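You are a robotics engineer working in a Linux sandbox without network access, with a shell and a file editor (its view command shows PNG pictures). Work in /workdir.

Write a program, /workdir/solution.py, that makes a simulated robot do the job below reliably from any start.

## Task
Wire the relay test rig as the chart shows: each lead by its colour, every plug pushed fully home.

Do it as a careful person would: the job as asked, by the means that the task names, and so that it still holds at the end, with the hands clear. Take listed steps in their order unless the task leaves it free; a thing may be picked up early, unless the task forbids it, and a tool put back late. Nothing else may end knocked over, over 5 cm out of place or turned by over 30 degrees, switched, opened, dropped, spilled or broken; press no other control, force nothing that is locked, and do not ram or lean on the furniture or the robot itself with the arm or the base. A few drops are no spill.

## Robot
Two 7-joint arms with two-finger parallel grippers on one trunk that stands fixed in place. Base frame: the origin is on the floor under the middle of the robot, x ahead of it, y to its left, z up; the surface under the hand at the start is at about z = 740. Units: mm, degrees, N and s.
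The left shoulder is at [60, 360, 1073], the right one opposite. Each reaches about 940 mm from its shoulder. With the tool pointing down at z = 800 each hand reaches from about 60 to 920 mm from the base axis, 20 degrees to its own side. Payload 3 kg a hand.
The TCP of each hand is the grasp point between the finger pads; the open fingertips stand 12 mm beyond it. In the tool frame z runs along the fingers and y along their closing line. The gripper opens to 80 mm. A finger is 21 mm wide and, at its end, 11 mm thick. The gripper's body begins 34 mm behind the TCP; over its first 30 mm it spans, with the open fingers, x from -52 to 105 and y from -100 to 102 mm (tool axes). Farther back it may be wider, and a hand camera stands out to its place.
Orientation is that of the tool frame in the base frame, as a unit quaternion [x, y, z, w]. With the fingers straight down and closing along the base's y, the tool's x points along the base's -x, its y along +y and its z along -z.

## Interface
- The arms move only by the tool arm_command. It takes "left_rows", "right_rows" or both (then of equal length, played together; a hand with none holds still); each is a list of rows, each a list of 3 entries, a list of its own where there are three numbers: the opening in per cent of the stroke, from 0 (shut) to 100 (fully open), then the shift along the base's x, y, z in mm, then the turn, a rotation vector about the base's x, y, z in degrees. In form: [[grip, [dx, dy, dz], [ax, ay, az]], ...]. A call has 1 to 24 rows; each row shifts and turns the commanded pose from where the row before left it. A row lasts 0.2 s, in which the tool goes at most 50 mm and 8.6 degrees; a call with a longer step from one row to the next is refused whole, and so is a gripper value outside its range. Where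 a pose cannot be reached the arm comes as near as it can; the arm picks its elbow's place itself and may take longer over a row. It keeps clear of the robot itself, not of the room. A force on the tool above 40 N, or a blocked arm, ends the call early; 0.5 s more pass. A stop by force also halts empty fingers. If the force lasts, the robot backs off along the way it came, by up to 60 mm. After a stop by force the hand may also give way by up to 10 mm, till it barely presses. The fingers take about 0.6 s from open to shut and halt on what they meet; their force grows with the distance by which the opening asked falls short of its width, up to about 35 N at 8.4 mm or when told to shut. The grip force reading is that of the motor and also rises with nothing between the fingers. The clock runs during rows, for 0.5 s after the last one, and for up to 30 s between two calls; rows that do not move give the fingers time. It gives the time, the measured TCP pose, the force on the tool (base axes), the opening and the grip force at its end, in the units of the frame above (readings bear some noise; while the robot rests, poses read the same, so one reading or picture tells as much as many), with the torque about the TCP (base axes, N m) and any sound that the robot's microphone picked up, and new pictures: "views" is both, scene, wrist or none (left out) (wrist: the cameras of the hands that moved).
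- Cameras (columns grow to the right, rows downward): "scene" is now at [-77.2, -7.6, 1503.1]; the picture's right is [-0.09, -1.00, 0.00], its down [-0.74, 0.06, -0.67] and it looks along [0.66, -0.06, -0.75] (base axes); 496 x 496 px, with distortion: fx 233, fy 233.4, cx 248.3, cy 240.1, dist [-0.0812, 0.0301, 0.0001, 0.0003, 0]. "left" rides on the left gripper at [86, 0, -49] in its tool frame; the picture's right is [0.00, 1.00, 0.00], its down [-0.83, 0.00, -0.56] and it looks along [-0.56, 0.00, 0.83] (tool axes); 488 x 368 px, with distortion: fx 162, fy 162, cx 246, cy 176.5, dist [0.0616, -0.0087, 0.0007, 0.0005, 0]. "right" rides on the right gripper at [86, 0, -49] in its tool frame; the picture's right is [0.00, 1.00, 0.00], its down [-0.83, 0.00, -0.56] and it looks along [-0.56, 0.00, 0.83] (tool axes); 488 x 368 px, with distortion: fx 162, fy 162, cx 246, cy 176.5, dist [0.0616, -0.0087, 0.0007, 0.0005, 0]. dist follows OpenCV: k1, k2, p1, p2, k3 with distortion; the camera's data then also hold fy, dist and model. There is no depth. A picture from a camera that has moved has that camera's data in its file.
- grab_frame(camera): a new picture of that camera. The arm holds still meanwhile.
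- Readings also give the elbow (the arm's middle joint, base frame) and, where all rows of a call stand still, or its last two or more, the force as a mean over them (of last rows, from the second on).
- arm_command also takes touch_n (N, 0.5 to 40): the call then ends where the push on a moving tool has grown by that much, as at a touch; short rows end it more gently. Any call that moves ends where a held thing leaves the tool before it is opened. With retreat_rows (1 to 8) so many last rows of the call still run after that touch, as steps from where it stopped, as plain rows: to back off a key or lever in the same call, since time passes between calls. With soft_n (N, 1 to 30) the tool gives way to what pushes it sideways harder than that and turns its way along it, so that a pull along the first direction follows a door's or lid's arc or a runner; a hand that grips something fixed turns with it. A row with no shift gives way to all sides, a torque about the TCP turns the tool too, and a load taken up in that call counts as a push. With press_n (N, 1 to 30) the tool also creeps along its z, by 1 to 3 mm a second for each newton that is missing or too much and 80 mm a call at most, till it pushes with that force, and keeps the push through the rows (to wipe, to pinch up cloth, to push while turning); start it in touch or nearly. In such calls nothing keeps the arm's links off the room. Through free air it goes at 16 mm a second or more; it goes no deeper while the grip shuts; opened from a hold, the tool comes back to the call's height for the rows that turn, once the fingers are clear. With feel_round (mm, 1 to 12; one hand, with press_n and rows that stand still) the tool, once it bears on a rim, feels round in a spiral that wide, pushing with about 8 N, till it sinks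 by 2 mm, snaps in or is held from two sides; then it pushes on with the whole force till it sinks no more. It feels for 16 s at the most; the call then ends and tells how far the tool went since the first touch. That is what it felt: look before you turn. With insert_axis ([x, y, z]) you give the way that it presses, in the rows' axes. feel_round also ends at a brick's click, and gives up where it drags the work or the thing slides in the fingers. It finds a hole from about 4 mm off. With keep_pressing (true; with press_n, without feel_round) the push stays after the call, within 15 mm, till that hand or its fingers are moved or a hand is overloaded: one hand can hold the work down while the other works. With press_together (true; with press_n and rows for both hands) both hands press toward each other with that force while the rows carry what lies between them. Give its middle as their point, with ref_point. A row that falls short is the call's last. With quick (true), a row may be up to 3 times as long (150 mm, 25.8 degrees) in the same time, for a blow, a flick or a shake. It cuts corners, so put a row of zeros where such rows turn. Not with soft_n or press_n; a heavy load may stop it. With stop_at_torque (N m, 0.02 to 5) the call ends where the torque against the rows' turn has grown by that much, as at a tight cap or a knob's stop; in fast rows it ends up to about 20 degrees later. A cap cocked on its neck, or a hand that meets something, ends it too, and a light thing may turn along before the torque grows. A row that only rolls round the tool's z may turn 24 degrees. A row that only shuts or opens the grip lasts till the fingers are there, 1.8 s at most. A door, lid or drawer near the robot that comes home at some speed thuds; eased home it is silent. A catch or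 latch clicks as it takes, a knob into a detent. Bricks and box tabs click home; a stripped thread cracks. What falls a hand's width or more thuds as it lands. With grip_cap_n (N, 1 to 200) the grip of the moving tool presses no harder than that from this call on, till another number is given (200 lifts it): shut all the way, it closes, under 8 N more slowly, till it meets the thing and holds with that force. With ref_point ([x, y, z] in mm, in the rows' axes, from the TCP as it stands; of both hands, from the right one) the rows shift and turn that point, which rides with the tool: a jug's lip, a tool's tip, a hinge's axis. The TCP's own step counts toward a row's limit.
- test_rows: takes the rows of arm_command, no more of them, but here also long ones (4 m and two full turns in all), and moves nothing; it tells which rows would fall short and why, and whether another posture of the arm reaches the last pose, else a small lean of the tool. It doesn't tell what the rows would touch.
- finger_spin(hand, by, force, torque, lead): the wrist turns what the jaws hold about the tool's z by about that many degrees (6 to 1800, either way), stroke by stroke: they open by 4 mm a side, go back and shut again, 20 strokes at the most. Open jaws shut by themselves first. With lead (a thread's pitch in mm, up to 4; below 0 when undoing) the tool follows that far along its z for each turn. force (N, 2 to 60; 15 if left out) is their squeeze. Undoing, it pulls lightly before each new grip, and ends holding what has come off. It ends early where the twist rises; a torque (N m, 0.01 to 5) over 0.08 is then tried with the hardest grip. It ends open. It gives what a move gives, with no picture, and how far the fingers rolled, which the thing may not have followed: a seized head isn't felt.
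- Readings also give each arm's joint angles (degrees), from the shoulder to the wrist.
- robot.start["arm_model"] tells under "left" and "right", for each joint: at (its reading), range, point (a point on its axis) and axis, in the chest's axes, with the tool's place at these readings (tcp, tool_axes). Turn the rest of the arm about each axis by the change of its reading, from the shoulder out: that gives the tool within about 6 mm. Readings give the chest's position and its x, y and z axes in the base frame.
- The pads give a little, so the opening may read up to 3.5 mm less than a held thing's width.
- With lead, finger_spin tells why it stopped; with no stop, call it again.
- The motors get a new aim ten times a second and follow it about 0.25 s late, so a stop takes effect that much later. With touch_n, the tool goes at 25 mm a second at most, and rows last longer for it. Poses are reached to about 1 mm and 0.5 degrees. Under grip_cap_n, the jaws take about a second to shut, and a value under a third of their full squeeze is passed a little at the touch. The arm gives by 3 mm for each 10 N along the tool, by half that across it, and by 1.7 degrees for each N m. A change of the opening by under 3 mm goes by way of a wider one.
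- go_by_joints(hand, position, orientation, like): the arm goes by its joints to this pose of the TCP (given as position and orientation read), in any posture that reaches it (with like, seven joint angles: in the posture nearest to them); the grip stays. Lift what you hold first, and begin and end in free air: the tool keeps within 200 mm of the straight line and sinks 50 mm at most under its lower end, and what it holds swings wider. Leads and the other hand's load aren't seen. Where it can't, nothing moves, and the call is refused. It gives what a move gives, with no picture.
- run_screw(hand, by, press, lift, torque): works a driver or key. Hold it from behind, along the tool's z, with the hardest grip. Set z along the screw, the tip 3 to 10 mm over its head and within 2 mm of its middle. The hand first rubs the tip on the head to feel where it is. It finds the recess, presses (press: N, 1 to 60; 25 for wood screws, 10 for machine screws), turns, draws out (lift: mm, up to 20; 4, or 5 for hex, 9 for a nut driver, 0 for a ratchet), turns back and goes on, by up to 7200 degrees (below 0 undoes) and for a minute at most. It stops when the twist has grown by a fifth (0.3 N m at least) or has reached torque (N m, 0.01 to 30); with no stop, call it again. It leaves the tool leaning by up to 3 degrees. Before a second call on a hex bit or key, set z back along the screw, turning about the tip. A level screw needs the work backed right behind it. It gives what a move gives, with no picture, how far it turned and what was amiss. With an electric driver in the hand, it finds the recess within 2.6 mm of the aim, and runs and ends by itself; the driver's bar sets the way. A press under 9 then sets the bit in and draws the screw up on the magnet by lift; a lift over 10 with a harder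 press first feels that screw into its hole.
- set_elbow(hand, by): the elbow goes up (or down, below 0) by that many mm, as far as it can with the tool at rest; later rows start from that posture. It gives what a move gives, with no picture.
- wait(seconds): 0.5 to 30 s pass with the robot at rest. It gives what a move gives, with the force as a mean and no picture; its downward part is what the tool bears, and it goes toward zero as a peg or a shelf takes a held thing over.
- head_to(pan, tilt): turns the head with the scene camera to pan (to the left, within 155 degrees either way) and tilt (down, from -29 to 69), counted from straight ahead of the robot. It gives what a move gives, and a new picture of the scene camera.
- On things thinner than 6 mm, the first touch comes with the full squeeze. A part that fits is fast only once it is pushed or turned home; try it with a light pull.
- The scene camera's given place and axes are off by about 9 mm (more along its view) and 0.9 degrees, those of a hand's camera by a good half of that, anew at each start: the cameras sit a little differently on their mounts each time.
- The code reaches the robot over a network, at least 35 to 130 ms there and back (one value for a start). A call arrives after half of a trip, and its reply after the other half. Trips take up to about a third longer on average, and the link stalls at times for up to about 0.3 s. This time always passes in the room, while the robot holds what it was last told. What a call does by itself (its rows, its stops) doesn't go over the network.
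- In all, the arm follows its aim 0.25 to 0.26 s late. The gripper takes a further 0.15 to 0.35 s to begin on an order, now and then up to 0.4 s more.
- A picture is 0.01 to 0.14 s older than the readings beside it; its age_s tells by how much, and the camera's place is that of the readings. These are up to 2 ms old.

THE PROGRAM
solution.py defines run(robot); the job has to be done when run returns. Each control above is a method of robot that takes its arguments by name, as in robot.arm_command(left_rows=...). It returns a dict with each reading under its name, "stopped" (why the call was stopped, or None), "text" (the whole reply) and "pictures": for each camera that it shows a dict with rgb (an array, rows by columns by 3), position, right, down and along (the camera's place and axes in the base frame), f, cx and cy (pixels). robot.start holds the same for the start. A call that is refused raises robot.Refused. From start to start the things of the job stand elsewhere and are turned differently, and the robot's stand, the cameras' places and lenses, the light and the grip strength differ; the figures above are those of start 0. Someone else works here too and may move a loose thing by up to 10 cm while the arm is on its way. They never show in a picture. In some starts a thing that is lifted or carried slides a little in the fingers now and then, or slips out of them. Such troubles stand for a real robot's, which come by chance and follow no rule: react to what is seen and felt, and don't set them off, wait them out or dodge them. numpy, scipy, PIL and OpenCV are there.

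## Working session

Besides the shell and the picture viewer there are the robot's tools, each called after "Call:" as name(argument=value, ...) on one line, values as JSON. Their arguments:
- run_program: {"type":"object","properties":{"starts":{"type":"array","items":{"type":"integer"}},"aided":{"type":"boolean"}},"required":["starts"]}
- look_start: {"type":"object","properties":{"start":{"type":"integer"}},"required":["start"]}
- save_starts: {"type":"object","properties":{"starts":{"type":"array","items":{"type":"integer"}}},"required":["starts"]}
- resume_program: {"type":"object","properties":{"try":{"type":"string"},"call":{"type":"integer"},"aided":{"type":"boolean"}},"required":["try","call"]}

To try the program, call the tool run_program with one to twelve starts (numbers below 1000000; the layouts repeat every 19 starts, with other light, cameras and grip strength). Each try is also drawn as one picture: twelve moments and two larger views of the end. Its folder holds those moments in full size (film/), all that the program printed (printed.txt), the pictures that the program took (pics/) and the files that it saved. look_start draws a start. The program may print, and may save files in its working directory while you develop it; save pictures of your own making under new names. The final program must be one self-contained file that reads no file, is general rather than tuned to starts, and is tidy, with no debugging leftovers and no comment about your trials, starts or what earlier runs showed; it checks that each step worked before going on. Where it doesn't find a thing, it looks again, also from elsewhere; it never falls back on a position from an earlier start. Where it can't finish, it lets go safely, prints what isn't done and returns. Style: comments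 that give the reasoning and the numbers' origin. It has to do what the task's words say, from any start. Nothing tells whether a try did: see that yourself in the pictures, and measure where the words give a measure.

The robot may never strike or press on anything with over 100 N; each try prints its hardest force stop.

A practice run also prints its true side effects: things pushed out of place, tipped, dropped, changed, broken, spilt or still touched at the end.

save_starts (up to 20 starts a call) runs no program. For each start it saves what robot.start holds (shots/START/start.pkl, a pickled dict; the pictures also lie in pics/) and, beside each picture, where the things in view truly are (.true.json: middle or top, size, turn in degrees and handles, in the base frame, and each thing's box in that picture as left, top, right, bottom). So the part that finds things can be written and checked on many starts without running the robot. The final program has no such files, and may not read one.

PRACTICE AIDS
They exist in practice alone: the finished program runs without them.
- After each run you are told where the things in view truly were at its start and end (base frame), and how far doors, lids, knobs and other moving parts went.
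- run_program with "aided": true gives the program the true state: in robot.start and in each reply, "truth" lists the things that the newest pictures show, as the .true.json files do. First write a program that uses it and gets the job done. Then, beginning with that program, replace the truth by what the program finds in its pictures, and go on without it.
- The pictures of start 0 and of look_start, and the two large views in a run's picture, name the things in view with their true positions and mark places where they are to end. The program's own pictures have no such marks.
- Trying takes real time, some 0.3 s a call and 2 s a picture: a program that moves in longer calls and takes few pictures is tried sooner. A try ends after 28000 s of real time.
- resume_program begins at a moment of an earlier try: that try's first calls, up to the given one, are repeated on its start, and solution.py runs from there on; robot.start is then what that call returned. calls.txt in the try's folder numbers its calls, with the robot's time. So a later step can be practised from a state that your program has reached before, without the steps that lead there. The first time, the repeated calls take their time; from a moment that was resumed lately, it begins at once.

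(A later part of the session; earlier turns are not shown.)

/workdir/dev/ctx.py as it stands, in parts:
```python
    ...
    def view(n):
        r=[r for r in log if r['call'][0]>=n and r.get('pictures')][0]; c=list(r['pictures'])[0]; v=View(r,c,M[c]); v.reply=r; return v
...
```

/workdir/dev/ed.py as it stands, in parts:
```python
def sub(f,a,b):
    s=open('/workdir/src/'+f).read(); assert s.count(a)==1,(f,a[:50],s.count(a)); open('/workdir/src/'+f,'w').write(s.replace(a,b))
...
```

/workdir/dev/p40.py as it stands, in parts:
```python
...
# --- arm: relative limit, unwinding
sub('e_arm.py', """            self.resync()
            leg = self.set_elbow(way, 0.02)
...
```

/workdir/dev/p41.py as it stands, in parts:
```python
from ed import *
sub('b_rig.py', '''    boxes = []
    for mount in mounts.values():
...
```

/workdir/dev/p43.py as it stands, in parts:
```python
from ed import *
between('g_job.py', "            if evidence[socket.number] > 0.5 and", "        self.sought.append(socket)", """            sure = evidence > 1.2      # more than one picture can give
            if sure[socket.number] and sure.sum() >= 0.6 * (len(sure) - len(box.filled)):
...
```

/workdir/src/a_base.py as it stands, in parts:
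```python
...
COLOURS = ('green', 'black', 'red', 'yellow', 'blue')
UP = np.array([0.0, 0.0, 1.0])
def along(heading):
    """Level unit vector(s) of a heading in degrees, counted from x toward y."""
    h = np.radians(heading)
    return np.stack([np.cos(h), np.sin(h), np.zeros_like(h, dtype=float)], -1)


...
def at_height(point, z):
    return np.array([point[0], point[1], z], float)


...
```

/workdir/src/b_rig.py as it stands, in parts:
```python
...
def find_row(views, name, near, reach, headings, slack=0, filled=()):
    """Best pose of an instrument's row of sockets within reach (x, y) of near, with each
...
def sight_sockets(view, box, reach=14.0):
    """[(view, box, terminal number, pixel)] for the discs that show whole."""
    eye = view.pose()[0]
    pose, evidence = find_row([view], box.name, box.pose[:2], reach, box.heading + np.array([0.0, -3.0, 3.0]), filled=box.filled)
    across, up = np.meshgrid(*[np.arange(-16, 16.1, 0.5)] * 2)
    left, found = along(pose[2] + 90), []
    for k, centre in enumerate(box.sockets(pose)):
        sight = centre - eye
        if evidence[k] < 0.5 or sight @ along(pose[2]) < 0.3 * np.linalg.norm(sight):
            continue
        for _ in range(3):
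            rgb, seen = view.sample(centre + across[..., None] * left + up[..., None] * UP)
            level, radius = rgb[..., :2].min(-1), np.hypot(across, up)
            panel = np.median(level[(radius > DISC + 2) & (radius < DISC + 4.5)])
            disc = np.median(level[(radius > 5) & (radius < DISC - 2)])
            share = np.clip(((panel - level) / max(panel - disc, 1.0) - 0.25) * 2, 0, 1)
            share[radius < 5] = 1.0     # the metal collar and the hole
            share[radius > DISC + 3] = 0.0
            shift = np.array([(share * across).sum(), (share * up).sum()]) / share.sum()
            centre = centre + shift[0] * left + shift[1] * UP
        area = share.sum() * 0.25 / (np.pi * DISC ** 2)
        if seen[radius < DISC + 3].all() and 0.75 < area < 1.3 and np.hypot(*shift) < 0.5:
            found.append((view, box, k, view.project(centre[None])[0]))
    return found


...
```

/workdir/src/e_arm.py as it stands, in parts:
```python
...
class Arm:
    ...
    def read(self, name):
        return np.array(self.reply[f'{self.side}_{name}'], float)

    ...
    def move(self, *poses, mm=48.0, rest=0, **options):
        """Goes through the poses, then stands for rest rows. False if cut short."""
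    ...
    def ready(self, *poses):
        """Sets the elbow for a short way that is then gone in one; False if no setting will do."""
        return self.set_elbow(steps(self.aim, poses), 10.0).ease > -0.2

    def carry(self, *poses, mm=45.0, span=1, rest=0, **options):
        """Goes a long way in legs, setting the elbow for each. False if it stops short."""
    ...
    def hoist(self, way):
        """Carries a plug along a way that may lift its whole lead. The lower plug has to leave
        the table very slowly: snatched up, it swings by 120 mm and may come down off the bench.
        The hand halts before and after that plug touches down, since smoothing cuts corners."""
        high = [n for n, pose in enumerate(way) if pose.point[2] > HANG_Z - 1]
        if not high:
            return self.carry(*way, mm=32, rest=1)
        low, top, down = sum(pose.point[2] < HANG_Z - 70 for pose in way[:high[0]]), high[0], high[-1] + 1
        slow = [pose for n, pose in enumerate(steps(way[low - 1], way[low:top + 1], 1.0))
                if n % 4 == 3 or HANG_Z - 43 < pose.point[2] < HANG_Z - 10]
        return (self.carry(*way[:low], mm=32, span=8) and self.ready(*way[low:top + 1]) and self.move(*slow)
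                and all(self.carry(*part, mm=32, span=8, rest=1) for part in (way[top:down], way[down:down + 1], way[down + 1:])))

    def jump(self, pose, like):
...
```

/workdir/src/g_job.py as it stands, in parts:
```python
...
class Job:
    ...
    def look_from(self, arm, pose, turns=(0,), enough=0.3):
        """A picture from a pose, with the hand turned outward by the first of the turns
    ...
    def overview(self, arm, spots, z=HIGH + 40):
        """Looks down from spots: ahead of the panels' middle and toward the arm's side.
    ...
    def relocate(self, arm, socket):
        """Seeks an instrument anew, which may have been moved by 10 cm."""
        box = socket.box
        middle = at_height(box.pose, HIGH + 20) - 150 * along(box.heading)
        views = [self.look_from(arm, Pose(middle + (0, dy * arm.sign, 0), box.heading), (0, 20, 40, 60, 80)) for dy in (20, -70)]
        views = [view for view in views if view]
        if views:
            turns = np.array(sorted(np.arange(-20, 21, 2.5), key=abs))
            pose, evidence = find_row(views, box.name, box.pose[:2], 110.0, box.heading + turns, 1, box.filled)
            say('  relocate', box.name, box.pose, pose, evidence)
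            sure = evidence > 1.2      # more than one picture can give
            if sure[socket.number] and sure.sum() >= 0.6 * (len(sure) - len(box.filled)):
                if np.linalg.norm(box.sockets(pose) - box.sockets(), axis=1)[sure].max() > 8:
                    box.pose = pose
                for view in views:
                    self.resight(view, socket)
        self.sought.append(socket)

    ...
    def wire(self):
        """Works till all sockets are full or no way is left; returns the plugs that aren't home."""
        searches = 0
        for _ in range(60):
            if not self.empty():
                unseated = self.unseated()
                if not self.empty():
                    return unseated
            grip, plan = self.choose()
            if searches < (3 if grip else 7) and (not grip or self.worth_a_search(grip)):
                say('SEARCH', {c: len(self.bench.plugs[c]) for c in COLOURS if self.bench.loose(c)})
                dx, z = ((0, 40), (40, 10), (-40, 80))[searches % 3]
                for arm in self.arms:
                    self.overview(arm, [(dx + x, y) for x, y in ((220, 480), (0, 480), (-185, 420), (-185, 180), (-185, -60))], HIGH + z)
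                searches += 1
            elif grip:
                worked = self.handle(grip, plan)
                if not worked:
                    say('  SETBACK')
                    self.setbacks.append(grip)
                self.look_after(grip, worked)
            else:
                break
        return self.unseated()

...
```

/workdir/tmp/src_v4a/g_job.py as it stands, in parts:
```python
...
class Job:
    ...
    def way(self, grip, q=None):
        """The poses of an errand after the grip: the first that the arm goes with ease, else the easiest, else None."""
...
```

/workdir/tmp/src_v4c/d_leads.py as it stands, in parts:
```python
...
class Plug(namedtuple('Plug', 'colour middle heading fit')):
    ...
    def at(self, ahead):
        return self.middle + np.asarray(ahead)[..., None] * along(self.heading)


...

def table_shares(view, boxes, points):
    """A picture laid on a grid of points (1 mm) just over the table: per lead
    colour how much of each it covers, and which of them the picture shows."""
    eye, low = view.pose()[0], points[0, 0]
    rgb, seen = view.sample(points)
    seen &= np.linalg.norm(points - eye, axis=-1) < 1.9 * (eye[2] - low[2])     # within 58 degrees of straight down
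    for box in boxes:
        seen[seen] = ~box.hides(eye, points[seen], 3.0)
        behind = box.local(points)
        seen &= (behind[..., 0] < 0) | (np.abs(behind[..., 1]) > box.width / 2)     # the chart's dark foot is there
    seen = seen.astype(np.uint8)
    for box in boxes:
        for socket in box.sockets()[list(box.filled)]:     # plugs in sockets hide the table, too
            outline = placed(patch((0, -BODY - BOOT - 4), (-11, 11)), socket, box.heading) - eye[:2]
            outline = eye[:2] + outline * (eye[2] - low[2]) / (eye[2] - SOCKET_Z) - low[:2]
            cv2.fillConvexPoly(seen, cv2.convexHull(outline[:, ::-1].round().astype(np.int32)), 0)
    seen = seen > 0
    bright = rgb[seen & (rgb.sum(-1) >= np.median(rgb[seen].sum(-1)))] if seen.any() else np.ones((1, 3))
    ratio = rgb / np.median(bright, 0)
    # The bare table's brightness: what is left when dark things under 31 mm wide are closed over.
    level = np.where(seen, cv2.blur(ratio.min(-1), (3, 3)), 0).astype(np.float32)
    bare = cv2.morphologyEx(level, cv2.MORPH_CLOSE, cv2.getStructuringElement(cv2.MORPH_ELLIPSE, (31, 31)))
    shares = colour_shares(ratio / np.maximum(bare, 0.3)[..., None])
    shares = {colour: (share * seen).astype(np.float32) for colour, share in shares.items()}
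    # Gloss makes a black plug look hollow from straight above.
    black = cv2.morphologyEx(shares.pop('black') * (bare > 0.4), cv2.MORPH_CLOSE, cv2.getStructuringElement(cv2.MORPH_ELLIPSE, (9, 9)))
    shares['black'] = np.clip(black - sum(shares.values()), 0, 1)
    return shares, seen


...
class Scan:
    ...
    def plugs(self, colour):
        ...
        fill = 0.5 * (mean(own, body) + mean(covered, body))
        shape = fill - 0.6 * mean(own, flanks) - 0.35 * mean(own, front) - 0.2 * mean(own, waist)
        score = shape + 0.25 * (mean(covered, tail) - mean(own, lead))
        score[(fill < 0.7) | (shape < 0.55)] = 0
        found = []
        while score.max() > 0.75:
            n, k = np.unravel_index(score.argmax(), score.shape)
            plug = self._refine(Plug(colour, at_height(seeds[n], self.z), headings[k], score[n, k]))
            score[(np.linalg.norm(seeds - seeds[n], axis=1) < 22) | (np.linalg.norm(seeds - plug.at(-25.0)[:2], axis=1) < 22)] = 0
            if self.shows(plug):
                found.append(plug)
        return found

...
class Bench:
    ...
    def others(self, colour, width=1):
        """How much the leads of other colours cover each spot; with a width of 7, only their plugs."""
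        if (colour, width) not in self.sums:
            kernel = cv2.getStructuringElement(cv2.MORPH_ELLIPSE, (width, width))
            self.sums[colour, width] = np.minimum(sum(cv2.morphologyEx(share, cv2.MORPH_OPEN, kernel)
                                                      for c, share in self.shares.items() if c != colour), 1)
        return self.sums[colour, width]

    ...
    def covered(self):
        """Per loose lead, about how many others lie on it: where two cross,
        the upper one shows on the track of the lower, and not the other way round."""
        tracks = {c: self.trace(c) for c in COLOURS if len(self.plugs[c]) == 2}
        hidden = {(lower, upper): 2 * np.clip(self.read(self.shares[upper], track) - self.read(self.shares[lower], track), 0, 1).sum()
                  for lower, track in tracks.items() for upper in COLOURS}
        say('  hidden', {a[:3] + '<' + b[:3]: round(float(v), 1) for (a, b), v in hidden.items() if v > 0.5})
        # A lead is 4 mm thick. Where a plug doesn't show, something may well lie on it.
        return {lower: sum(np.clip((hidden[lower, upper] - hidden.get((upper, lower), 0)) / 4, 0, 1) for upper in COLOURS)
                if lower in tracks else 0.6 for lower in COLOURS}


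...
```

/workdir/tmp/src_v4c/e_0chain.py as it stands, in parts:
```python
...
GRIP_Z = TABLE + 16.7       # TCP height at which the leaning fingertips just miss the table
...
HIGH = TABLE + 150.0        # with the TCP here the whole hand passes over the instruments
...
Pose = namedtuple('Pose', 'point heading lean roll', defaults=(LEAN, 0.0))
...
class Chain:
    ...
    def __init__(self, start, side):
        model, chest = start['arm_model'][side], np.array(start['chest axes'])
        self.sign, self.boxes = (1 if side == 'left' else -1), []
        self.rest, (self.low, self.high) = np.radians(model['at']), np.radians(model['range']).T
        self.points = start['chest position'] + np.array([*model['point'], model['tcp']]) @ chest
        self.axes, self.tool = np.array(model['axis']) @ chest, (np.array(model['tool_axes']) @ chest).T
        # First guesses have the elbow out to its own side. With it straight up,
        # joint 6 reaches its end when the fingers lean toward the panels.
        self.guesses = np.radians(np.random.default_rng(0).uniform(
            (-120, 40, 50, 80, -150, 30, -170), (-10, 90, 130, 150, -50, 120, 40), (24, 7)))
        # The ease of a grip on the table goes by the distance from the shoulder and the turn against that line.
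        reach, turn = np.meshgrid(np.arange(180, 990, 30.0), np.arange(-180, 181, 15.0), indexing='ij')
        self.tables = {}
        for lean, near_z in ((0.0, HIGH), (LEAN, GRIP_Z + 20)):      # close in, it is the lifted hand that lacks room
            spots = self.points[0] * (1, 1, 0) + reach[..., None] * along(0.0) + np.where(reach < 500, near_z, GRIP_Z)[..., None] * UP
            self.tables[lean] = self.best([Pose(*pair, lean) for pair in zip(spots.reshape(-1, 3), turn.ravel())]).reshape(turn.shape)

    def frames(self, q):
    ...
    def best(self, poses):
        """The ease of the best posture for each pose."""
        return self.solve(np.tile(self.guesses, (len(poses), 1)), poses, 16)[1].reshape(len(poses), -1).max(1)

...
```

```bash
cd /workdir/dev; cat > p44.py <<'EOF'
from ed import *
sub('b_rig.py', """    eye = view.pose()[0]
    pose, evidence = find_row([view], box.name, box.pose[:2], reach, box.heading + np.array([0.0, -3.0, 3.0]), filled=box.filled)
""", """    eye, headings = view.pose()[0], box.heading + np.array([0.0, -3.0, 3.0])
    pose, evidence = find_row([view], box.name, box.pose[:2], reach, headings, filled=box.filled)
""")
sub('d_leads.py', "def table_shares(view", '''def round_kernel(width):
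    return cv2.getStructuringElement(cv2.MORPH_ELLIPSE, (width, width))


def table_shares(view''')
sub('d_leads.py', "cv2.getStructuringElement(cv2.MORPH_ELLIPSE, (31, 31))", "round_kernel(31)")
sub('d_leads.py', "cv2.getStructuringElement(cv2.MORPH_ELLIPSE, (9, 9))", "round_kernel(9)")
sub('d_leads.py', """            kernel = cv2.getStructuringElement(cv2.MORPH_ELLIPSE, (width, width))
""", "")
sub('d_leads.py', "cv2.MORPH_OPEN, kernel)", "cv2.MORPH_OPEN, round_kernel(width))")
sub('d_leads.py', """            score[(np.linalg.norm(seeds - seeds[n], axis=1) < 22) | (np.linalg.norm(seeds - plug.at(-25.0)[:2], axis=1) < 22)] = 0
""", """            for taken in (seeds[n], plug.at(-25.0)[:2]):
                score[np.linalg.norm(seeds - taken, axis=1) < 22] = 0
""")
sub('d_leads.py', """        hidden = {(lower, upper): 2 * np.clip(self.read(self.shares[upper], track) - self.read(self.shares[lower], track), 0, 1).sum()
                  for lower, track in tracks.items() for upper in COLOURS}
""", """        shown = {(lower, c): self.read(self.shares[c], track) for lower, track in tracks.items() for c in COLOURS}
        hidden = {(lower, c): 2 * np.clip(share - shown[lower, lower], 0, 1).sum() for (lower, c), share in shown.items()}
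""")
sub('e_0chain.py', """            spots = self.points[0] * (1, 1, 0) + reach[..., None] * along(0.0) + np.where(reach < 500, near_z, GRIP_Z)[..., None] * UP
            self.tables[lean] = self.best([Pose(*pair, lean) for pair in zip(spots.reshape(-1, 3), turn.ravel())]).reshape(turn.shape)
""", """            poses = [Pose(at_height(self.points[0] + (far, 0, 0), near_z if far < 500 else GRIP_Z), heading, lean)
                     for far, heading in zip(reach.ravel(), turn.ravel())]
            self.tables[lean] = self.best(poses).reshape(turn.shape)
""")
sub('e_arm.py', """        return (self.carry(*way[:low], mm=32, span=8) and self.ready(*way[low:top + 1]) and self.move(*slow)
                and all(self.carry(*part, mm=32, span=8, rest=1) for part in (way[top:down], way[down:down + 1], way[down + 1:])))
""", """        parts = way[top:down], way[down:down + 1], way[down + 1:]
        return (self.carry(*way[:low], mm=32, span=8) and self.ready(*way[low:top + 1]) and self.move(*slow)
                and all(self.carry(*part, mm=32, span=8, rest=1) for part in parts))
""")
sub('g_job.py', """        views = [self.look_from(arm, Pose(middle + (0, dy * arm.sign, 0), box.heading), (0, 20, 40, 60, 80)) for dy in (20, -70)]
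""", """        views = [self.look_from(arm, Pose(middle + (0, dy * arm.sign, 0), box.heading), (0, 20, 40, 60, 80))
                 for dy in (20, -70)]
""")
sub('g_job.py', """                dx, z = ((0, 40), (40, 10), (-40, 80))[searches % 3]
                for arm in self.arms:
                    self.overview(arm, [(dx + x, y) for x, y in ((220, 480), (0, 480), (-185, 420), (-185, 180), (-185, -60))], HIGH + z)
""", """                dx, z = ((0, 40), (40, 10), (-40, 80))[searches % 3]
                spots = np.array([(220, 480), (0, 480), (-185, 420), (-185, 180), (-185, -60)]) + (dx, 0)
                for arm in self.arms:
                    self.overview(arm, spots, HIGH + z)
""")
EOF
python3 p44.py; cd ..; dev/build.sh; rm -f runs/032*/log.pkl; cd dev; timeout 300 python3 t13b.py 14 2>&1 | cut -c1-250
```

```text
1850 solution.py
init 14.708795309066772
14 [766.  19.] stow l5x140h35 r6x150h-35 l4x150h10 r6x160h-10 l3x160h10
   | bla l3 l8: l9 l10 l10 | yel r3 r8: r9 r10 r10 | gre l3 l8: l9 l9 l10 | blu r4 r8: r9 r10 r10 | red l5 l8: l9 l10 l10 21s
```

Call:
run_program(starts=[266,267,268,270,271,272,273,276,278,279,281,284])

```text
start 266: the program ran to its end; ended at 1475 s after 885 calls; force stops 0; side effects: none; picture: runs/035_start266/film.png
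truly, at the start (base frame, mm): red test lead middle [428.0, 120.0, 744.0]; red banana plug middle [442.0, 355.0, 746.0], turned -1.0 degrees; red banana plug middle [369.0, -106.0, 746.0], turned -29.0 degrees; blue test lead middle [420.0, 103.0, 743.0]; blue banana plug middle [389.0, 334.0, 746.0], turned 8.0 degrees; blue banana plug middle [411.0, -130.0, 746.0], turned 175.0 degrees; green test lead middle [440.0, -41.0, 742.0]; green banana plug middle [456.0, 196.0, 746.0], turned -160.0 degrees; green banana plug middle [423.0, -277.0, 746.0], turned 144.0 degrees; yellow test lead middle [490.0, 22.0, 742.0]; yellow banana plug middle [490.0, 258.0, 746.0], turned -153.0 degrees; yellow banana plug middle [489.0, -215.0, 746.0], turned 130.0 degrees; black test lead middle [522.0, 90.0, 742.0]; black banana plug middle [522.0, 327.0, 746.0], turned -20.0 degrees; black banana plug middle [524.0, -147.0, 746.0], turned 13.0 degrees; milliohm meter middle [658.0, -204.0, 802.0], turned -97.0 degrees
truly, at the end (base frame, mm): red test lead middle [460.0, 162.0, 761.0]; red banana plug middle [597.0, 98.0, 792.0], turned -94.0 degrees; red banana plug middle [568.0, 227.0, 792.0], turned 89.0 degrees; blue test lead middle [450.0, -105.0, 764.0]; blue banana plug middle [587.0, -62.0, 792.0], turned -94.0 degrees; blue banana plug middle [556.0, -190.0, 792.0], turned 85.0 degrees; green test lead middle [467.0, 231.0, 763.0]; green banana plug middle [600.0, 138.0, 792.0], turned -94.0 degrees; green banana plug middle [571.0, 317.0, 792.0], turned 89.0 degrees; yellow test lead middle [456.0, -108.0, 763.0]; yellow banana plug middle [590.0, -22.0, 792.0], turned -94.0 degrees; yellow banana plug middle [550.0, -235.0, 792.0], turned 89.0 degrees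; black test lead middle [466.0, 164.0, 764.0]; black banana plug middle [570.0, 272.0, 792.0], turned 88.0 degrees; black banana plug middle [595.0, 58.0, 792.0], turned -91.0 degrees; adapter plate middle [412.0, -960.0, 752.0], turned -86.0 degrees
The rig is wired as the chart shows.

start 267: the program ran to its end; ended at 1373 s after 811 calls; force stops 0; side effects: none; picture: runs/035_start267/film.png
truly, at the start (base frame, mm): red test lead middle [437.0, -70.0, 743.0]; red banana plug middle [443.0, 167.0, 746.0], turned 100.0 degrees; red banana plug middle [443.0, -306.0, 746.0], turned 172.0 degrees; blue test lead middle [426.0, 30.0, 742.0]; blue banana plug middle [391.0, 263.0, 746.0], turned 17.0 degrees; blue banana plug middle [463.0, -204.0, 746.0], turned 28.0 degrees; green test lead middle [540.0, -118.0, 743.0]; green banana plug middle [488.0, 112.0, 746.0], turned 131.0 degrees; green banana plug middle [558.0, -352.0, 746.0], turned -121.0 degrees; yellow test lead middle [522.0, 5.0, 742.0]; yellow banana plug middle [522.0, 241.0, 746.0], turned 151.0 degrees; yellow banana plug middle [521.0, -232.0, 746.0], turned -142.0 degrees; black test lead middle [577.0, 68.0, 742.0]; black banana plug middle [582.0, 305.0, 746.0], turned -22.0 degrees; black banana plug middle [574.0, -169.0, 746.0], turned 12.0 degrees; bench supply middle [736.0, 230.0, 802.0], turned -78.0 degrees
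truly, at the end (base frame, mm): red test lead middle [527.0, 76.0, 764.0]; red banana plug middle [645.0, 164.0, 792.0], turned 102.0 degrees; red banana plug middle [653.0, 35.0, 792.0], turned -74.0 degrees; blue test lead middle [529.0, -178.0, 762.0]; blue banana plug middle [670.0, -124.0, 792.0], turned 96.0 degrees; blue banana plug middle [632.0, -255.0, 792.0], turned -92.0 degrees; green test lead middle [520.0, 140.0, 763.0]; green banana plug middle [648.0, 75.0, 792.0], turned 95.0 degrees; green banana plug middle [626.0, 252.0, 792.0], turned -78.0 degrees; yellow test lead middle [530.0, -188.0, 764.0]; yellow banana plug middle [666.0, -84.0, 792.0], turned 96.0 degrees; yellow banana plug middle [630.0, -300.0, 792.0], turned -92.0 degrees; black test lead middle [531.0, 77.0, 763.0]; black banana plug middle [657.0, -5.0, 792.0], turned -91.0 degrees; black banana plug middle [636.0, 208.0, 792.0], turned 102.0 degrees; yellow scrap tray middle [547.0, 940.0, 754.0], turned -90.0 degrees
The rig is wired as the chart shows.

start 268: the program ran to its end; ended at 1367 s after 813 calls; force stops 0; side effects: none; picture: runs/035_start268/film.png
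truly, at the start (base frame, mm): red test lead middle [562.0, -75.0, 746.0]; red banana plug middle [509.0, 157.0, 746.0], turned -171.0 degrees; red banana plug middle [610.0, -307.0, 746.0], turned -170.0 degrees; blue test lead middle [451.0, 83.0, 742.0]; blue banana plug middle [475.0, 319.0, 746.0], turned -19.0 degrees; blue banana plug middle [430.0, -153.0, 746.0], turned 27.0 degrees; green test lead middle [508.0, 61.0, 742.0]; green banana plug middle [542.0, 296.0, 746.0], turned 178.0 degrees; green banana plug middle [474.0, -173.0, 746.0], turned 131.0 degrees; yellow test lead middle [584.0, -64.0, 744.0]; yellow banana plug middle [557.0, 164.0, 746.0], turned 170.0 degrees; yellow banana plug middle [569.0, -299.0, 746.0], turned -175.0 degrees; black test lead middle [597.0, 88.0, 742.0]; black banana plug middle [598.0, 325.0, 746.0], turned -17.0 degrees; black banana plug middle [599.0, -149.0, 746.0], turned 26.0 degrees; bench supply middle [795.0, 261.0, 802.0], turned -86.0 degrees
truly, at the end (base frame, mm): red test lead middle [547.0, 168.0, 763.0]; red banana plug middle [695.0, 209.0, 792.0], turned 94.0 degrees; red banana plug middle [638.0, 93.0, 792.0], turned 92.0 degrees; blue test lead middle [530.0, -152.0, 766.0]; blue banana plug middle [672.0, -211.0, 792.0], turned -86.0 degrees; green test lead middle [541.0, 212.0, 766.0]; green banana plug middle [689.0, 299.0, 792.0], turned 94.0 degrees; green banana plug middle [639.0, 133.0, 792.0], turned 90.0 degrees; yellow test lead middle [542.0, -142.0, 763.0]; yellow banana plug middle [636.0, -27.0, 792.0], turned -106.0 degrees; yellow banana plug middle [675.0, -256.0, 792.0], turned -86.0 degrees; black test lead middle [546.0, 152.0, 767.0]; black banana plug middle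 [638.0, 53.0, 792.0], turned 91.0 degrees; black banana plug middle [692.0, 254.0, 792.0], turned 94.0 degrees; adapter plate middle [512.0, -960.0, 752.0], turned -86.0 degrees
The rig is wired as the chart shows.

start 270: the program ran to its end; ended at 1329 s after 798 calls; force stops 0; side effects: none; picture: runs/035_start270/film.png
truly, at the start (base frame, mm): red test lead middle [385.0, -9.0, 742.0]; red banana plug middle [370.0, 228.0, 746.0], turned -149.0 degrees; red banana plug middle [399.0, -245.0, 746.0], turned 90.0 degrees; blue test lead middle [457.0, 139.0, 744.0]; blue banana plug middle [500.0, 371.0, 746.0], turned -15.0 degrees; blue banana plug middle [381.0, -85.0, 746.0], turned -113.0 degrees; green test lead middle [459.0, -52.0, 742.0]; green banana plug middle [417.0, 181.0, 746.0], turned 3.0 degrees; green banana plug middle [503.0, -283.0, 746.0], turned -8.0 degrees; yellow test lead middle [449.0, 51.0, 744.0]; yellow banana plug middle [450.0, 287.0, 746.0], turned -14.0 degrees; yellow banana plug middle [444.0, -186.0, 746.0], turned -91.0 degrees; black test lead middle [533.0, 94.0, 742.0]; black banana plug middle [550.0, 330.0, 746.0], turned -25.0 degrees; black banana plug middle [518.0, -143.0, 746.0], turned 9.0 degrees; bench supply middle [683.0, 265.0, 802.0], turned -82.0 degrees
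truly, at the end (base frame, mm): red test lead middle [452.0, 137.0, 764.0]; red banana plug middle [587.0, 206.0, 792.0], turned 98.0 degrees; red banana plug middle [566.0, 90.0, 792.0], turned 92.0 degrees; blue test lead middle [444.0, -144.0, 763.0]; blue banana plug middle [569.0, -69.0, 792.0], turned 92.0 degrees; blue banana plug middle [563.0, -209.0, 792.0], turned -87.0 degrees; green test lead middle [448.0, 195.0, 764.0]; green banana plug middle [575.0, 296.0, 792.0], turned 97.0 degrees; green banana plug middle [565.0, 130.0, 792.0], turned 51.0 degrees; yellow test lead middle [451.0, -141.0, 764.0]; yellow banana plug middle [568.0, -29.0, 792.0], turned 91.0 degrees; yellow banana plug middle [567.0, -254.0, 792.0], turned -85.0 degrees; black test lead middle [457.0, 144.0, 762.0]; black banana plug middle [581.0, 251.0, 792.0], turned 98.0 degrees; black banana plug middle [566.0, 50.0, 792.0], turned 92.0 degrees; adapter plate middle [412.0, -960.0, 752.0], turned -86.0 degrees
The rig is wired as the chart shows.

start 271: the program ran to its end; ended at 1456 s after 841 calls; force stops 0; side effects: none; picture: runs/035_start271/film.png
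truly, at the start (base frame, mm): red test lead middle [337.0, 57.0, 742.0]; red banana plug middle [323.0, 293.0, 746.0], turned -151.0 degrees; red banana plug middle [351.0, -180.0, 746.0], turned 37.0 degrees; blue test lead middle [441.0, -73.0, 743.0]; blue banana plug middle [392.0, 158.0, 746.0], turned -170.0 degrees; blue banana plug middle [491.0, -304.0, 746.0], turned 9.0 degrees; green test lead middle [427.0, -25.0, 742.0]; green banana plug middle [444.0, 211.0, 746.0], turned 164.0 degrees; green banana plug middle [415.0, -261.0, 746.0], turned 179.0 degrees; yellow test lead middle [521.0, 95.0, 742.0]; yellow banana plug middle [534.0, 329.0, 746.0], turned 63.0 degrees; yellow banana plug middle [496.0, -138.0, 746.0], turned -175.0 degrees; black test lead middle [520.0, 5.0, 743.0]; black banana plug middle [516.0, 240.0, 746.0], turned -170.0 degrees; black banana plug middle [517.0, -230.0, 746.0], turned -11.0 degrees; bench supply middle [684.0, 269.0, 802.0], turned -88.0 degrees
truly, at the end (base frame, mm): red test lead middle [460.0, 160.0, 763.0]; red banana plug middle [588.0, 92.0, 792.0], turned -92.0 degrees; red banana plug middle [582.0, 221.0, 792.0], turned 90.0 degrees; blue test lead middle [455.0, -122.0, 762.0]; blue banana plug middle [569.0, -216.0, 792.0], turned -98.0 degrees; blue banana plug middle [585.0, -68.0, 792.0], turned 89.0 degrees; green test lead middle [464.0, 214.0, 763.0]; green banana plug middle [579.0, 311.0, 792.0], turned 91.0 degrees; green banana plug middle [591.0, 132.0, 792.0], turned 108.0 degrees; yellow test lead middle [459.0, -129.0, 765.0]; yellow banana plug middle [586.0, -28.0, 792.0], turned 89.0 degrees; yellow banana plug middle [563.0, -260.0, 792.0], turned -100.0 degrees;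 black test lead middle [465.0, 159.0, 766.0]; black banana plug middle [588.0, 52.0, 792.0], turned -92.0 degrees; black banana plug middle [580.0, 266.0, 792.0], turned 92.0 degrees; adapter plate middle [412.0, -960.0, 752.0], turned -86.0 degrees
The rig is wired as the chart shows.

start 272: the program ran to its end; ended at 1424 s after 856 calls; force stops 0; side effects: none; picture: runs/035_start272/film.png
truly, at the start (base frame, mm): red test lead middle [423.0, -157.0, 742.0]; red banana plug middle [403.0, 79.0, 746.0], turned -150.0 degrees; red banana plug middle [444.0, -393.0, 746.0], turned 38.0 degrees; blue test lead middle [438.0, 5.0, 742.0]; blue banana plug middle [430.0, 241.0, 746.0], turned -11.0 degrees; blue banana plug middle [448.0, -232.0, 746.0], turned 35.0 degrees; green test lead middle [477.0, -25.0, 742.0]; green banana plug middle [471.0, 212.0, 746.0], turned -147.0 degrees; green banana plug middle [481.0, -262.0, 746.0], turned 144.0 degrees; yellow test lead middle [527.0, 21.0, 742.0]; yellow banana plug middle [524.0, 258.0, 746.0], turned -153.0 degrees; yellow banana plug middle [529.0, -216.0, 746.0], turned 130.0 degrees; black test lead middle [570.0, 98.0, 742.0]; black banana plug middle [565.0, 335.0, 746.0], turned -19.0 degrees; black banana plug middle [577.0, -139.0, 746.0], turned 15.0 degrees; milliohm meter middle [719.0, -284.0, 802.0], turned -95.0 degrees
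truly, at the end (base frame, mm): red test lead middle [525.0, 69.0, 760.0]; red banana plug middle [641.0, 160.0, 792.0], turned 107.0 degrees; red banana plug middle [650.0, 22.0, 792.0], turned 97.0 degrees; blue test lead middle [522.0, -191.0, 761.0]; blue banana plug middle [617.0, -276.0, 792.0], turned 85.0 degrees; blue banana plug middle [669.0, -137.0, 792.0], turned 99.0 degrees; green test lead middle [514.0, 120.0, 765.0]; green banana plug middle [617.0, 246.0, 792.0], turned 105.0 degrees; green banana plug middle [645.0, 62.0, 792.0], turned 97.0 degrees; yellow test lead middle [524.0, -198.0, 766.0]; yellow banana plug middle [614.0, -321.0, 792.0], turned 83.0 degrees; black test lead middle [525.0, 75.0, 765.0]; black banana plug middle [654.0, -18.0, 792.0], turned -85.0 degrees; black banana plug middle [629.0, 203.0, 792.0], turned 106.0 degrees; yellow scrap tray middle [547.0, 940.0, 754.0], turned -90.0 degrees; adapter plate middle [462.0, -1010.0, 752.0], turned -86.0 degrees
The rig is wired as the chart shows.

start 273: the program ran to its end; ended at 1591 s after 955 calls; force stops 0; side effects: none; picture: runs/035_start273/film.png
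truly, at the start (base frame, mm): red test lead middle [345.0, -87.0, 742.0]; red banana plug middle [347.0, 150.0, 746.0], turned -155.0 degrees; red banana plug middle [344.0, -324.0, 746.0], turned 33.0 degrees; blue test lead middle [405.0, -53.0, 742.0]; blue banana plug middle [432.0, 182.0, 746.0], turned -37.0 degrees; blue banana plug middle [383.0, -289.0, 746.0], turned 36.0 degrees; green test lead middle [453.0, -220.0, 743.0]; green banana plug middle [477.0, 14.0, 749.0], turned -18.0 degrees; green banana plug middle [469.0, -456.0, 746.0], turned 10.0 degrees; yellow test lead middle [499.0, -143.0, 743.0]; yellow banana plug middle [458.0, 89.0, 746.0], turned -168.0 degrees; yellow banana plug middle [561.0, -371.0, 746.0], turned 180.0 degrees; black test lead middle [492.0, -57.0, 742.0]; black banana plug middle [472.0, 179.0, 746.0], turned 14.0 degrees; black banana plug middle [515.0, -293.0, 746.0], turned 12.0 degrees; bench supply middle [688.0, 115.0, 802.0], turned -80.0 degrees
truly, at the end (base frame, mm): red test lead middle [490.0, -37.0, 763.0]; red banana plug middle [595.0, 52.0, 792.0], turned 100.0 degrees; red banana plug middle [621.0, -60.0, 792.0], turned 84.0 degrees; blue test lead middle [470.0, -288.0, 769.0]; blue banana plug middle [589.0, -367.0, 792.0], turned -96.0 degrees; blue banana plug middle [603.0, -219.0, 792.0], turned 84.0 degrees; green test lead middle [479.0, 50.0, 764.0]; green banana plug middle [578.0, 140.0, 792.0], turned 101.0 degrees; green banana plug middle [625.0, -21.0, 792.0], turned -97.0 degrees; yellow test lead middle [486.0, -286.0, 762.0]; yellow banana plug middle [584.0, -411.0, 792.0], turned 117.0 degrees; yellow banana plug middle [608.0, -180.0, 792.0], turned -96.0 degrees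; black test lead middle [483.0, -15.0, 764.0]; black banana plug middle [587.0, 96.0, 792.0], turned 94.0 degrees; black banana plug middle [616.0, -100.0, 792.0], turned 84.0 degrees; yellow scrap tray middle [497.0, 840.0, 754.0], turned -90.0 degrees
The rig is wired as the chart shows.

start 276: the program ran to its end; ended at 1496 s after 895 calls; force stops 0; side effects: none; picture: runs/035_start276/film.png
truly, at the start (base frame, mm): red test lead middle [325.0, 125.0, 742.0]; red banana plug middle [323.0, 362.0, 746.0], turned -154.0 degrees; red banana plug middle [328.0, -112.0, 746.0], turned 34.0 degrees; blue test lead middle [388.0, 14.0, 742.0]; blue banana plug middle [379.0, 250.0, 746.0], turned -11.0 degrees; blue banana plug middle [400.0, -223.0, 746.0], turned 35.0 degrees; green test lead middle [479.0, -62.0, 743.0]; green banana plug middle [430.0, 169.0, 746.0], turned -169.0 degrees; green banana plug middle [548.0, -286.0, 746.0], turned -148.0 degrees; yellow test lead middle [517.0, -13.0, 742.0]; yellow banana plug middle [563.0, 219.0, 746.0], turned 72.0 degrees; yellow banana plug middle [486.0, -248.0, 746.0], turned 29.0 degrees; black test lead middle [549.0, 122.0, 742.0]; black banana plug middle [559.0, 358.0, 746.0], turned -30.0 degrees; black banana plug middle [527.0, -113.0, 746.0], turned -16.0 degrees; milliohm meter middle [665.0, -166.0, 802.0], turned -96.0 degrees
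truly, at the end (base frame, mm): red test lead middle [470.0, 206.0, 763.0]; red banana plug middle [587.0, 274.0, 792.0], turned -91.0 degrees; red banana plug middle [602.0, 142.0, 792.0], turned 107.0 degrees; blue test lead middle [461.0, -64.0, 763.0]; blue banana plug middle [563.0, -155.0, 792.0], turned 119.0 degrees; green test lead middle [474.0, 265.0, 767.0]; green banana plug middle [603.0, 182.0, 792.0], turned 88.0 degrees; green banana plug middle [585.0, 364.0, 792.0], turned 30.0 degrees; yellow test lead middle [465.0, -67.0, 763.0]; yellow banana plug middle [558.0, -200.0, 792.0], turned -96.0 degrees; black test lead middle [479.0, 207.0, 763.0]; black banana plug middle [586.0, 319.0, 792.0], turned 113.0 degrees; black banana plug middle [601.0, 102.0, 792.0], turned -96.0 degrees; adapter plate middle [412.0, -910.0, 752.0], turned -86.0 degrees
The rig is wired as the chart shows.

start 278: the program ran to its end; ended at 1422 s after 834 calls; force stops 0; side effects: none; picture: runs/035_start278/film.png
truly, at the start (base frame, mm): red test lead middle [351.0, 63.0, 742.0]; red banana plug middle [339.0, 300.0, 746.0], turned -152.0 degrees; red banana plug middle [363.0, -173.0, 746.0], turned 36.0 degrees; blue test lead middle [389.0, 69.0, 742.0]; blue banana plug middle [385.0, 305.0, 746.0], turned -12.0 degrees; blue banana plug middle [395.0, -169.0, 746.0], turned 34.0 degrees; green test lead middle [436.0, -7.0, 742.0]; green banana plug middle [425.0, 230.0, 746.0], turned -146.0 degrees; green banana plug middle [446.0, -244.0, 746.0], turned 146.0 degrees; yellow test lead middle [521.0, 105.0, 743.0]; yellow banana plug middle [482.0, 337.0, 746.0], turned 0.0 degrees; yellow banana plug middle [538.0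, -129.0, 746.0], turned -3.0 degrees; black test lead middle [519.0, -13.0, 742.0]; black banana plug middle [519.0, 224.0, 746.0], turned -6.0 degrees; black banana plug middle [538.0, -250.0, 746.0], turned 21.0 degrees; bench supply middle [668.0, 265.0, 802.0], turned -85.0 degrees
truly, at the end (base frame, mm): red test lead middle [437.0, 140.0, 763.0]; red banana plug middle [570.0, 211.0, 792.0], turned 95.0 degrees; red banana plug middle [552.0, 83.0, 792.0], turned 92.0 degrees; blue test lead middle [443.0, -145.0, 764.0]; blue banana plug middle [580.0, -218.0, 792.0], turned 83.0 degrees; blue banana plug middle [555.0, -77.0, 792.0], turned -88.0 degrees; green test lead middle [437.0, 200.0, 762.0]; green banana plug middle [562.0, 300.0, 792.0], turned 55.0 degrees; green banana plug middle [552.0, 123.0, 792.0], turned 92.0 degrees; yellow test lead middle [451.0, -142.0, 762.0]; yellow banana plug middle [577.0, -263.0, 792.0], turned -95.0 degrees; yellow banana plug middle [555.0, -37.0, 792.0], turned 93.0 degrees; black test lead middle [441.0, 145.0, 763.0]; black banana plug middle [554.0, 43.0, 792.0], turned -105.0 degrees; black banana plug middle [566.0, 256.0, 792.0], turned 97.0 degrees; adapter plate middle [412.0, -960.0, 752.0], turned -86.0 degrees
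The rig is wired as the chart shows.

start 279: the program ran to its end; ended at 1646 s after 1004 calls; force stops 0; side effects: none; picture: runs/035_start279/film.png
truly, at the start (base frame, mm): red test lead middle [496.0, 14.0, 742.0]; red banana plug middle [484.0, 251.0, 746.0], turned -152.0 degrees; red banana plug middle [508.0, -222.0, 746.0], turned 36.0 degrees; blue test lead middle [589.0, 124.0, 742.0]; blue banana plug middle [639.0, 355.0, 746.0], turned -18.0 degrees; blue banana plug middle [541.0, -109.0, 746.0], turned 10.0 degrees; green test lead middle [596.0, -78.0, 742.0]; green banana plug middle [610.0, 159.0, 746.0], turned -14.0 degrees; green banana plug middle [580.0, -314.0, 746.0], turned 136.0 degrees; yellow test lead middle [621.0, 0.0, 742.0]; yellow banana plug middle [615.0, 237.0, 746.0], turned -144.0 degrees; yellow banana plug middle [627.0, -237.0, 746.0], turned 111.0 degrees; black test lead middle [683.0, 29.0, 742.0]; black banana plug middle [668.0, 266.0, 746.0], turned -17.0 degrees; black banana plug middle [702.0, -207.0, 746.0], turned 17.0 degrees; milliohm meter middle [828.0, -273.0, 802.0], turned -91.0 degrees
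truly, at the end (base frame, mm): red test lead middle [598.0, 75.0, 764.0]; red banana plug middle [711.0, 158.0, 792.0], turned 95.0 degrees; red banana plug middle [731.0, 34.0, 792.0], turned -85.0 degrees; blue test lead middle [613.0, -190.0, 762.0]; green test lead middle [598.0, 135.0, 762.0]; green banana plug middle [727.0, 74.0, 792.0], turned -92.0 degrees; green banana plug middle [703.0, 248.0, 792.0], turned 95.0 degrees; yellow test lead middle [616.0, -198.0, 764.0]; black test lead middle [683.0, 29.0, 742.0]; black banana plug middle [667.0, 265.0, 746.0], turned -13.0 degrees; black banana plug middle [702.0, -207.0, 746.0], turned 27.0 degrees; yellow scrap tray middle [647.0, 940.0, 754.0], turned -90.0 degrees
Not done: black plug not home in supply MINUS; black plug not home in jig A2

start 281: the program ran to its end; ended at 1475 s after 873 calls; force stops 0; side effects: none; picture: runs/035_start281/film.png
truly, at the start (base frame, mm): red test lead middle [380.0, -49.0, 742.0]; red banana plug middle [362.0, 187.0, 746.0], turned -108.0 degrees; red banana plug middle [392.0, -286.0, 746.0], turned 57.0 degrees; blue test lead middle [423.0, 119.0, 742.0]; blue banana plug middle [442.0, 352.0, 746.0], turned 2.0 degrees; blue banana plug middle [399.0, -113.0, 746.0], turned -175.0 degrees; green test lead middle [427.0, -42.0, 743.0]; green banana plug middle [380.0, 190.0, 746.0], turned 123.0 degrees; green banana plug middle [449.0, -277.0, 746.0], turned -173.0 degrees; yellow test lead middle [473.0, 28.0, 742.0]; yellow banana plug middle [454.0, 264.0, 746.0], turned -151.0 degrees; yellow banana plug middle [492.0, -209.0, 746.0], turned 140.0 degrees; black test lead middle [517.0, -33.0, 742.0]; black banana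 plug middle [508.0, 204.0, 746.0], turned -17.0 degrees; black banana plug middle [527.0, -270.0, 746.0], turned 15.0 degrees; bench supply middle [664.0, 261.0, 802.0], turned -95.0 degrees
truly, at the end (base frame, mm): red test lead middle [458.0, 153.0, 760.0]; red banana plug middle [558.0, 225.0, 792.0], turned -96.0 degrees; red banana plug middle [601.0, 93.0, 792.0], turned 89.0 degrees; blue test lead middle [467.0, -114.0, 763.0]; blue banana plug middle [584.0, -202.0, 792.0], turned -59.0 degrees; blue banana plug middle [596.0, -67.0, 792.0], turned -95.0 degrees; green test lead middle [468.0, 232.0, 760.0]; green banana plug middle [602.0, 133.0, 792.0], turned 97.0 degrees; green banana plug middle [565.0, 314.0, 792.0], turned -118.0 degrees; yellow test lead middle [470.0, -120.0, 762.0]; yellow banana plug middle [573.0, -245.0, 792.0], turned -109.0 degrees; yellow banana plug middle [597.0, -27.0, 792.0], turned 89.0 degrees; black test lead middle [464.0, 162.0, 765.0]; black banana plug middle [600.0, 53.0, 792.0], turned -121.0 degrees; black banana plug middle [561.0, 269.0, 792.0], turned 85.0 degrees; adapter plate middle [412.0, -960.0, 752.0], turned -86.0 degrees
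The rig is wired as the chart shows.

start 284: the program ran to its end; ended at 1616 s after 968 calls; force stops 0; side effects: none; picture: runs/035_start284/film.png
truly, at the start (base frame, mm): red test lead middle [366.0, 44.0, 742.0]; red banana plug middle [364.0, 281.0, 746.0], turned -155.0 degrees; red banana plug middle [367.0, -193.0, 746.0], turned 37.0 degrees; blue test lead middle [466.0, 168.0, 742.0]; blue banana plug middle [470.0, 405.0, 746.0], turned -13.0 degrees; blue banana plug middle [464.0, -69.0, 746.0], turned 15.0 degrees; green test lead middle [417.0, -52.0, 742.0]; green banana plug middle [459.0, 182.0, 746.0], turned -162.0 degrees; green banana plug middle [374.0, -284.0, 746.0], turned 138.0 degrees; yellow test lead middle [518.0, 157.0, 745.0]; yellow banana plug middle [550.0, 391.0, 746.0], turned -28.0 degrees; yellow banana plug middle [459.0, -71.0, 759.0], turned 9.0 degrees; black test lead middle [502.0, 49.0, 742.0]; black banana plug middle [486.0, 286.0, 746.0], turned -26.0 degrees; black banana plug middle [519.0, -187.0, 746.0], turned 25.0 degrees; bench supply middle [673.0, 256.0, 802.0], turned -93.0 degrees
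truly, at the end (base frame, mm): red test lead middle [435.0, 147.0, 764.0]; red banana plug middle [549.0, 79.0, 792.0], turned 92.0 degrees; red banana plug middle [567.0, 218.0, 792.0], turned 86.0 degrees; blue test lead middle [443.0, -126.0, 763.0]; blue banana plug middle [547.0, -81.0, 792.0], turned 90.0 degrees; blue banana plug middle [578.0, -205.0, 792.0], turned -117.0 degrees; green test lead middle [445.0, 225.0, 763.0]; green banana plug middle [549.0, 119.0, 792.0], turned 101.0 degrees; green banana plug middle [573.0, 307.0, 792.0], turned 87.0 degrees; yellow test lead middle [435.0, -120.0, 765.0]; yellow banana plug middle [556.0, -245.0, 792.0], turned -116.0 degrees; yellow banana plug middle [548.0, -41.0, 792.0], turned 89.0 degrees; black test lead middle [444.0, 155.0, 763.0]; black banana plug middle [549.0, 39.0, 792.0], turned -108.0 degrees; black banana plug middle [570.0, 262.0, 792.0], turned 89.0 degrees; adapter plate middle [412.0, -960.0, 752.0], turned -86.0 degrees
The rig is wired as the chart shows.
```

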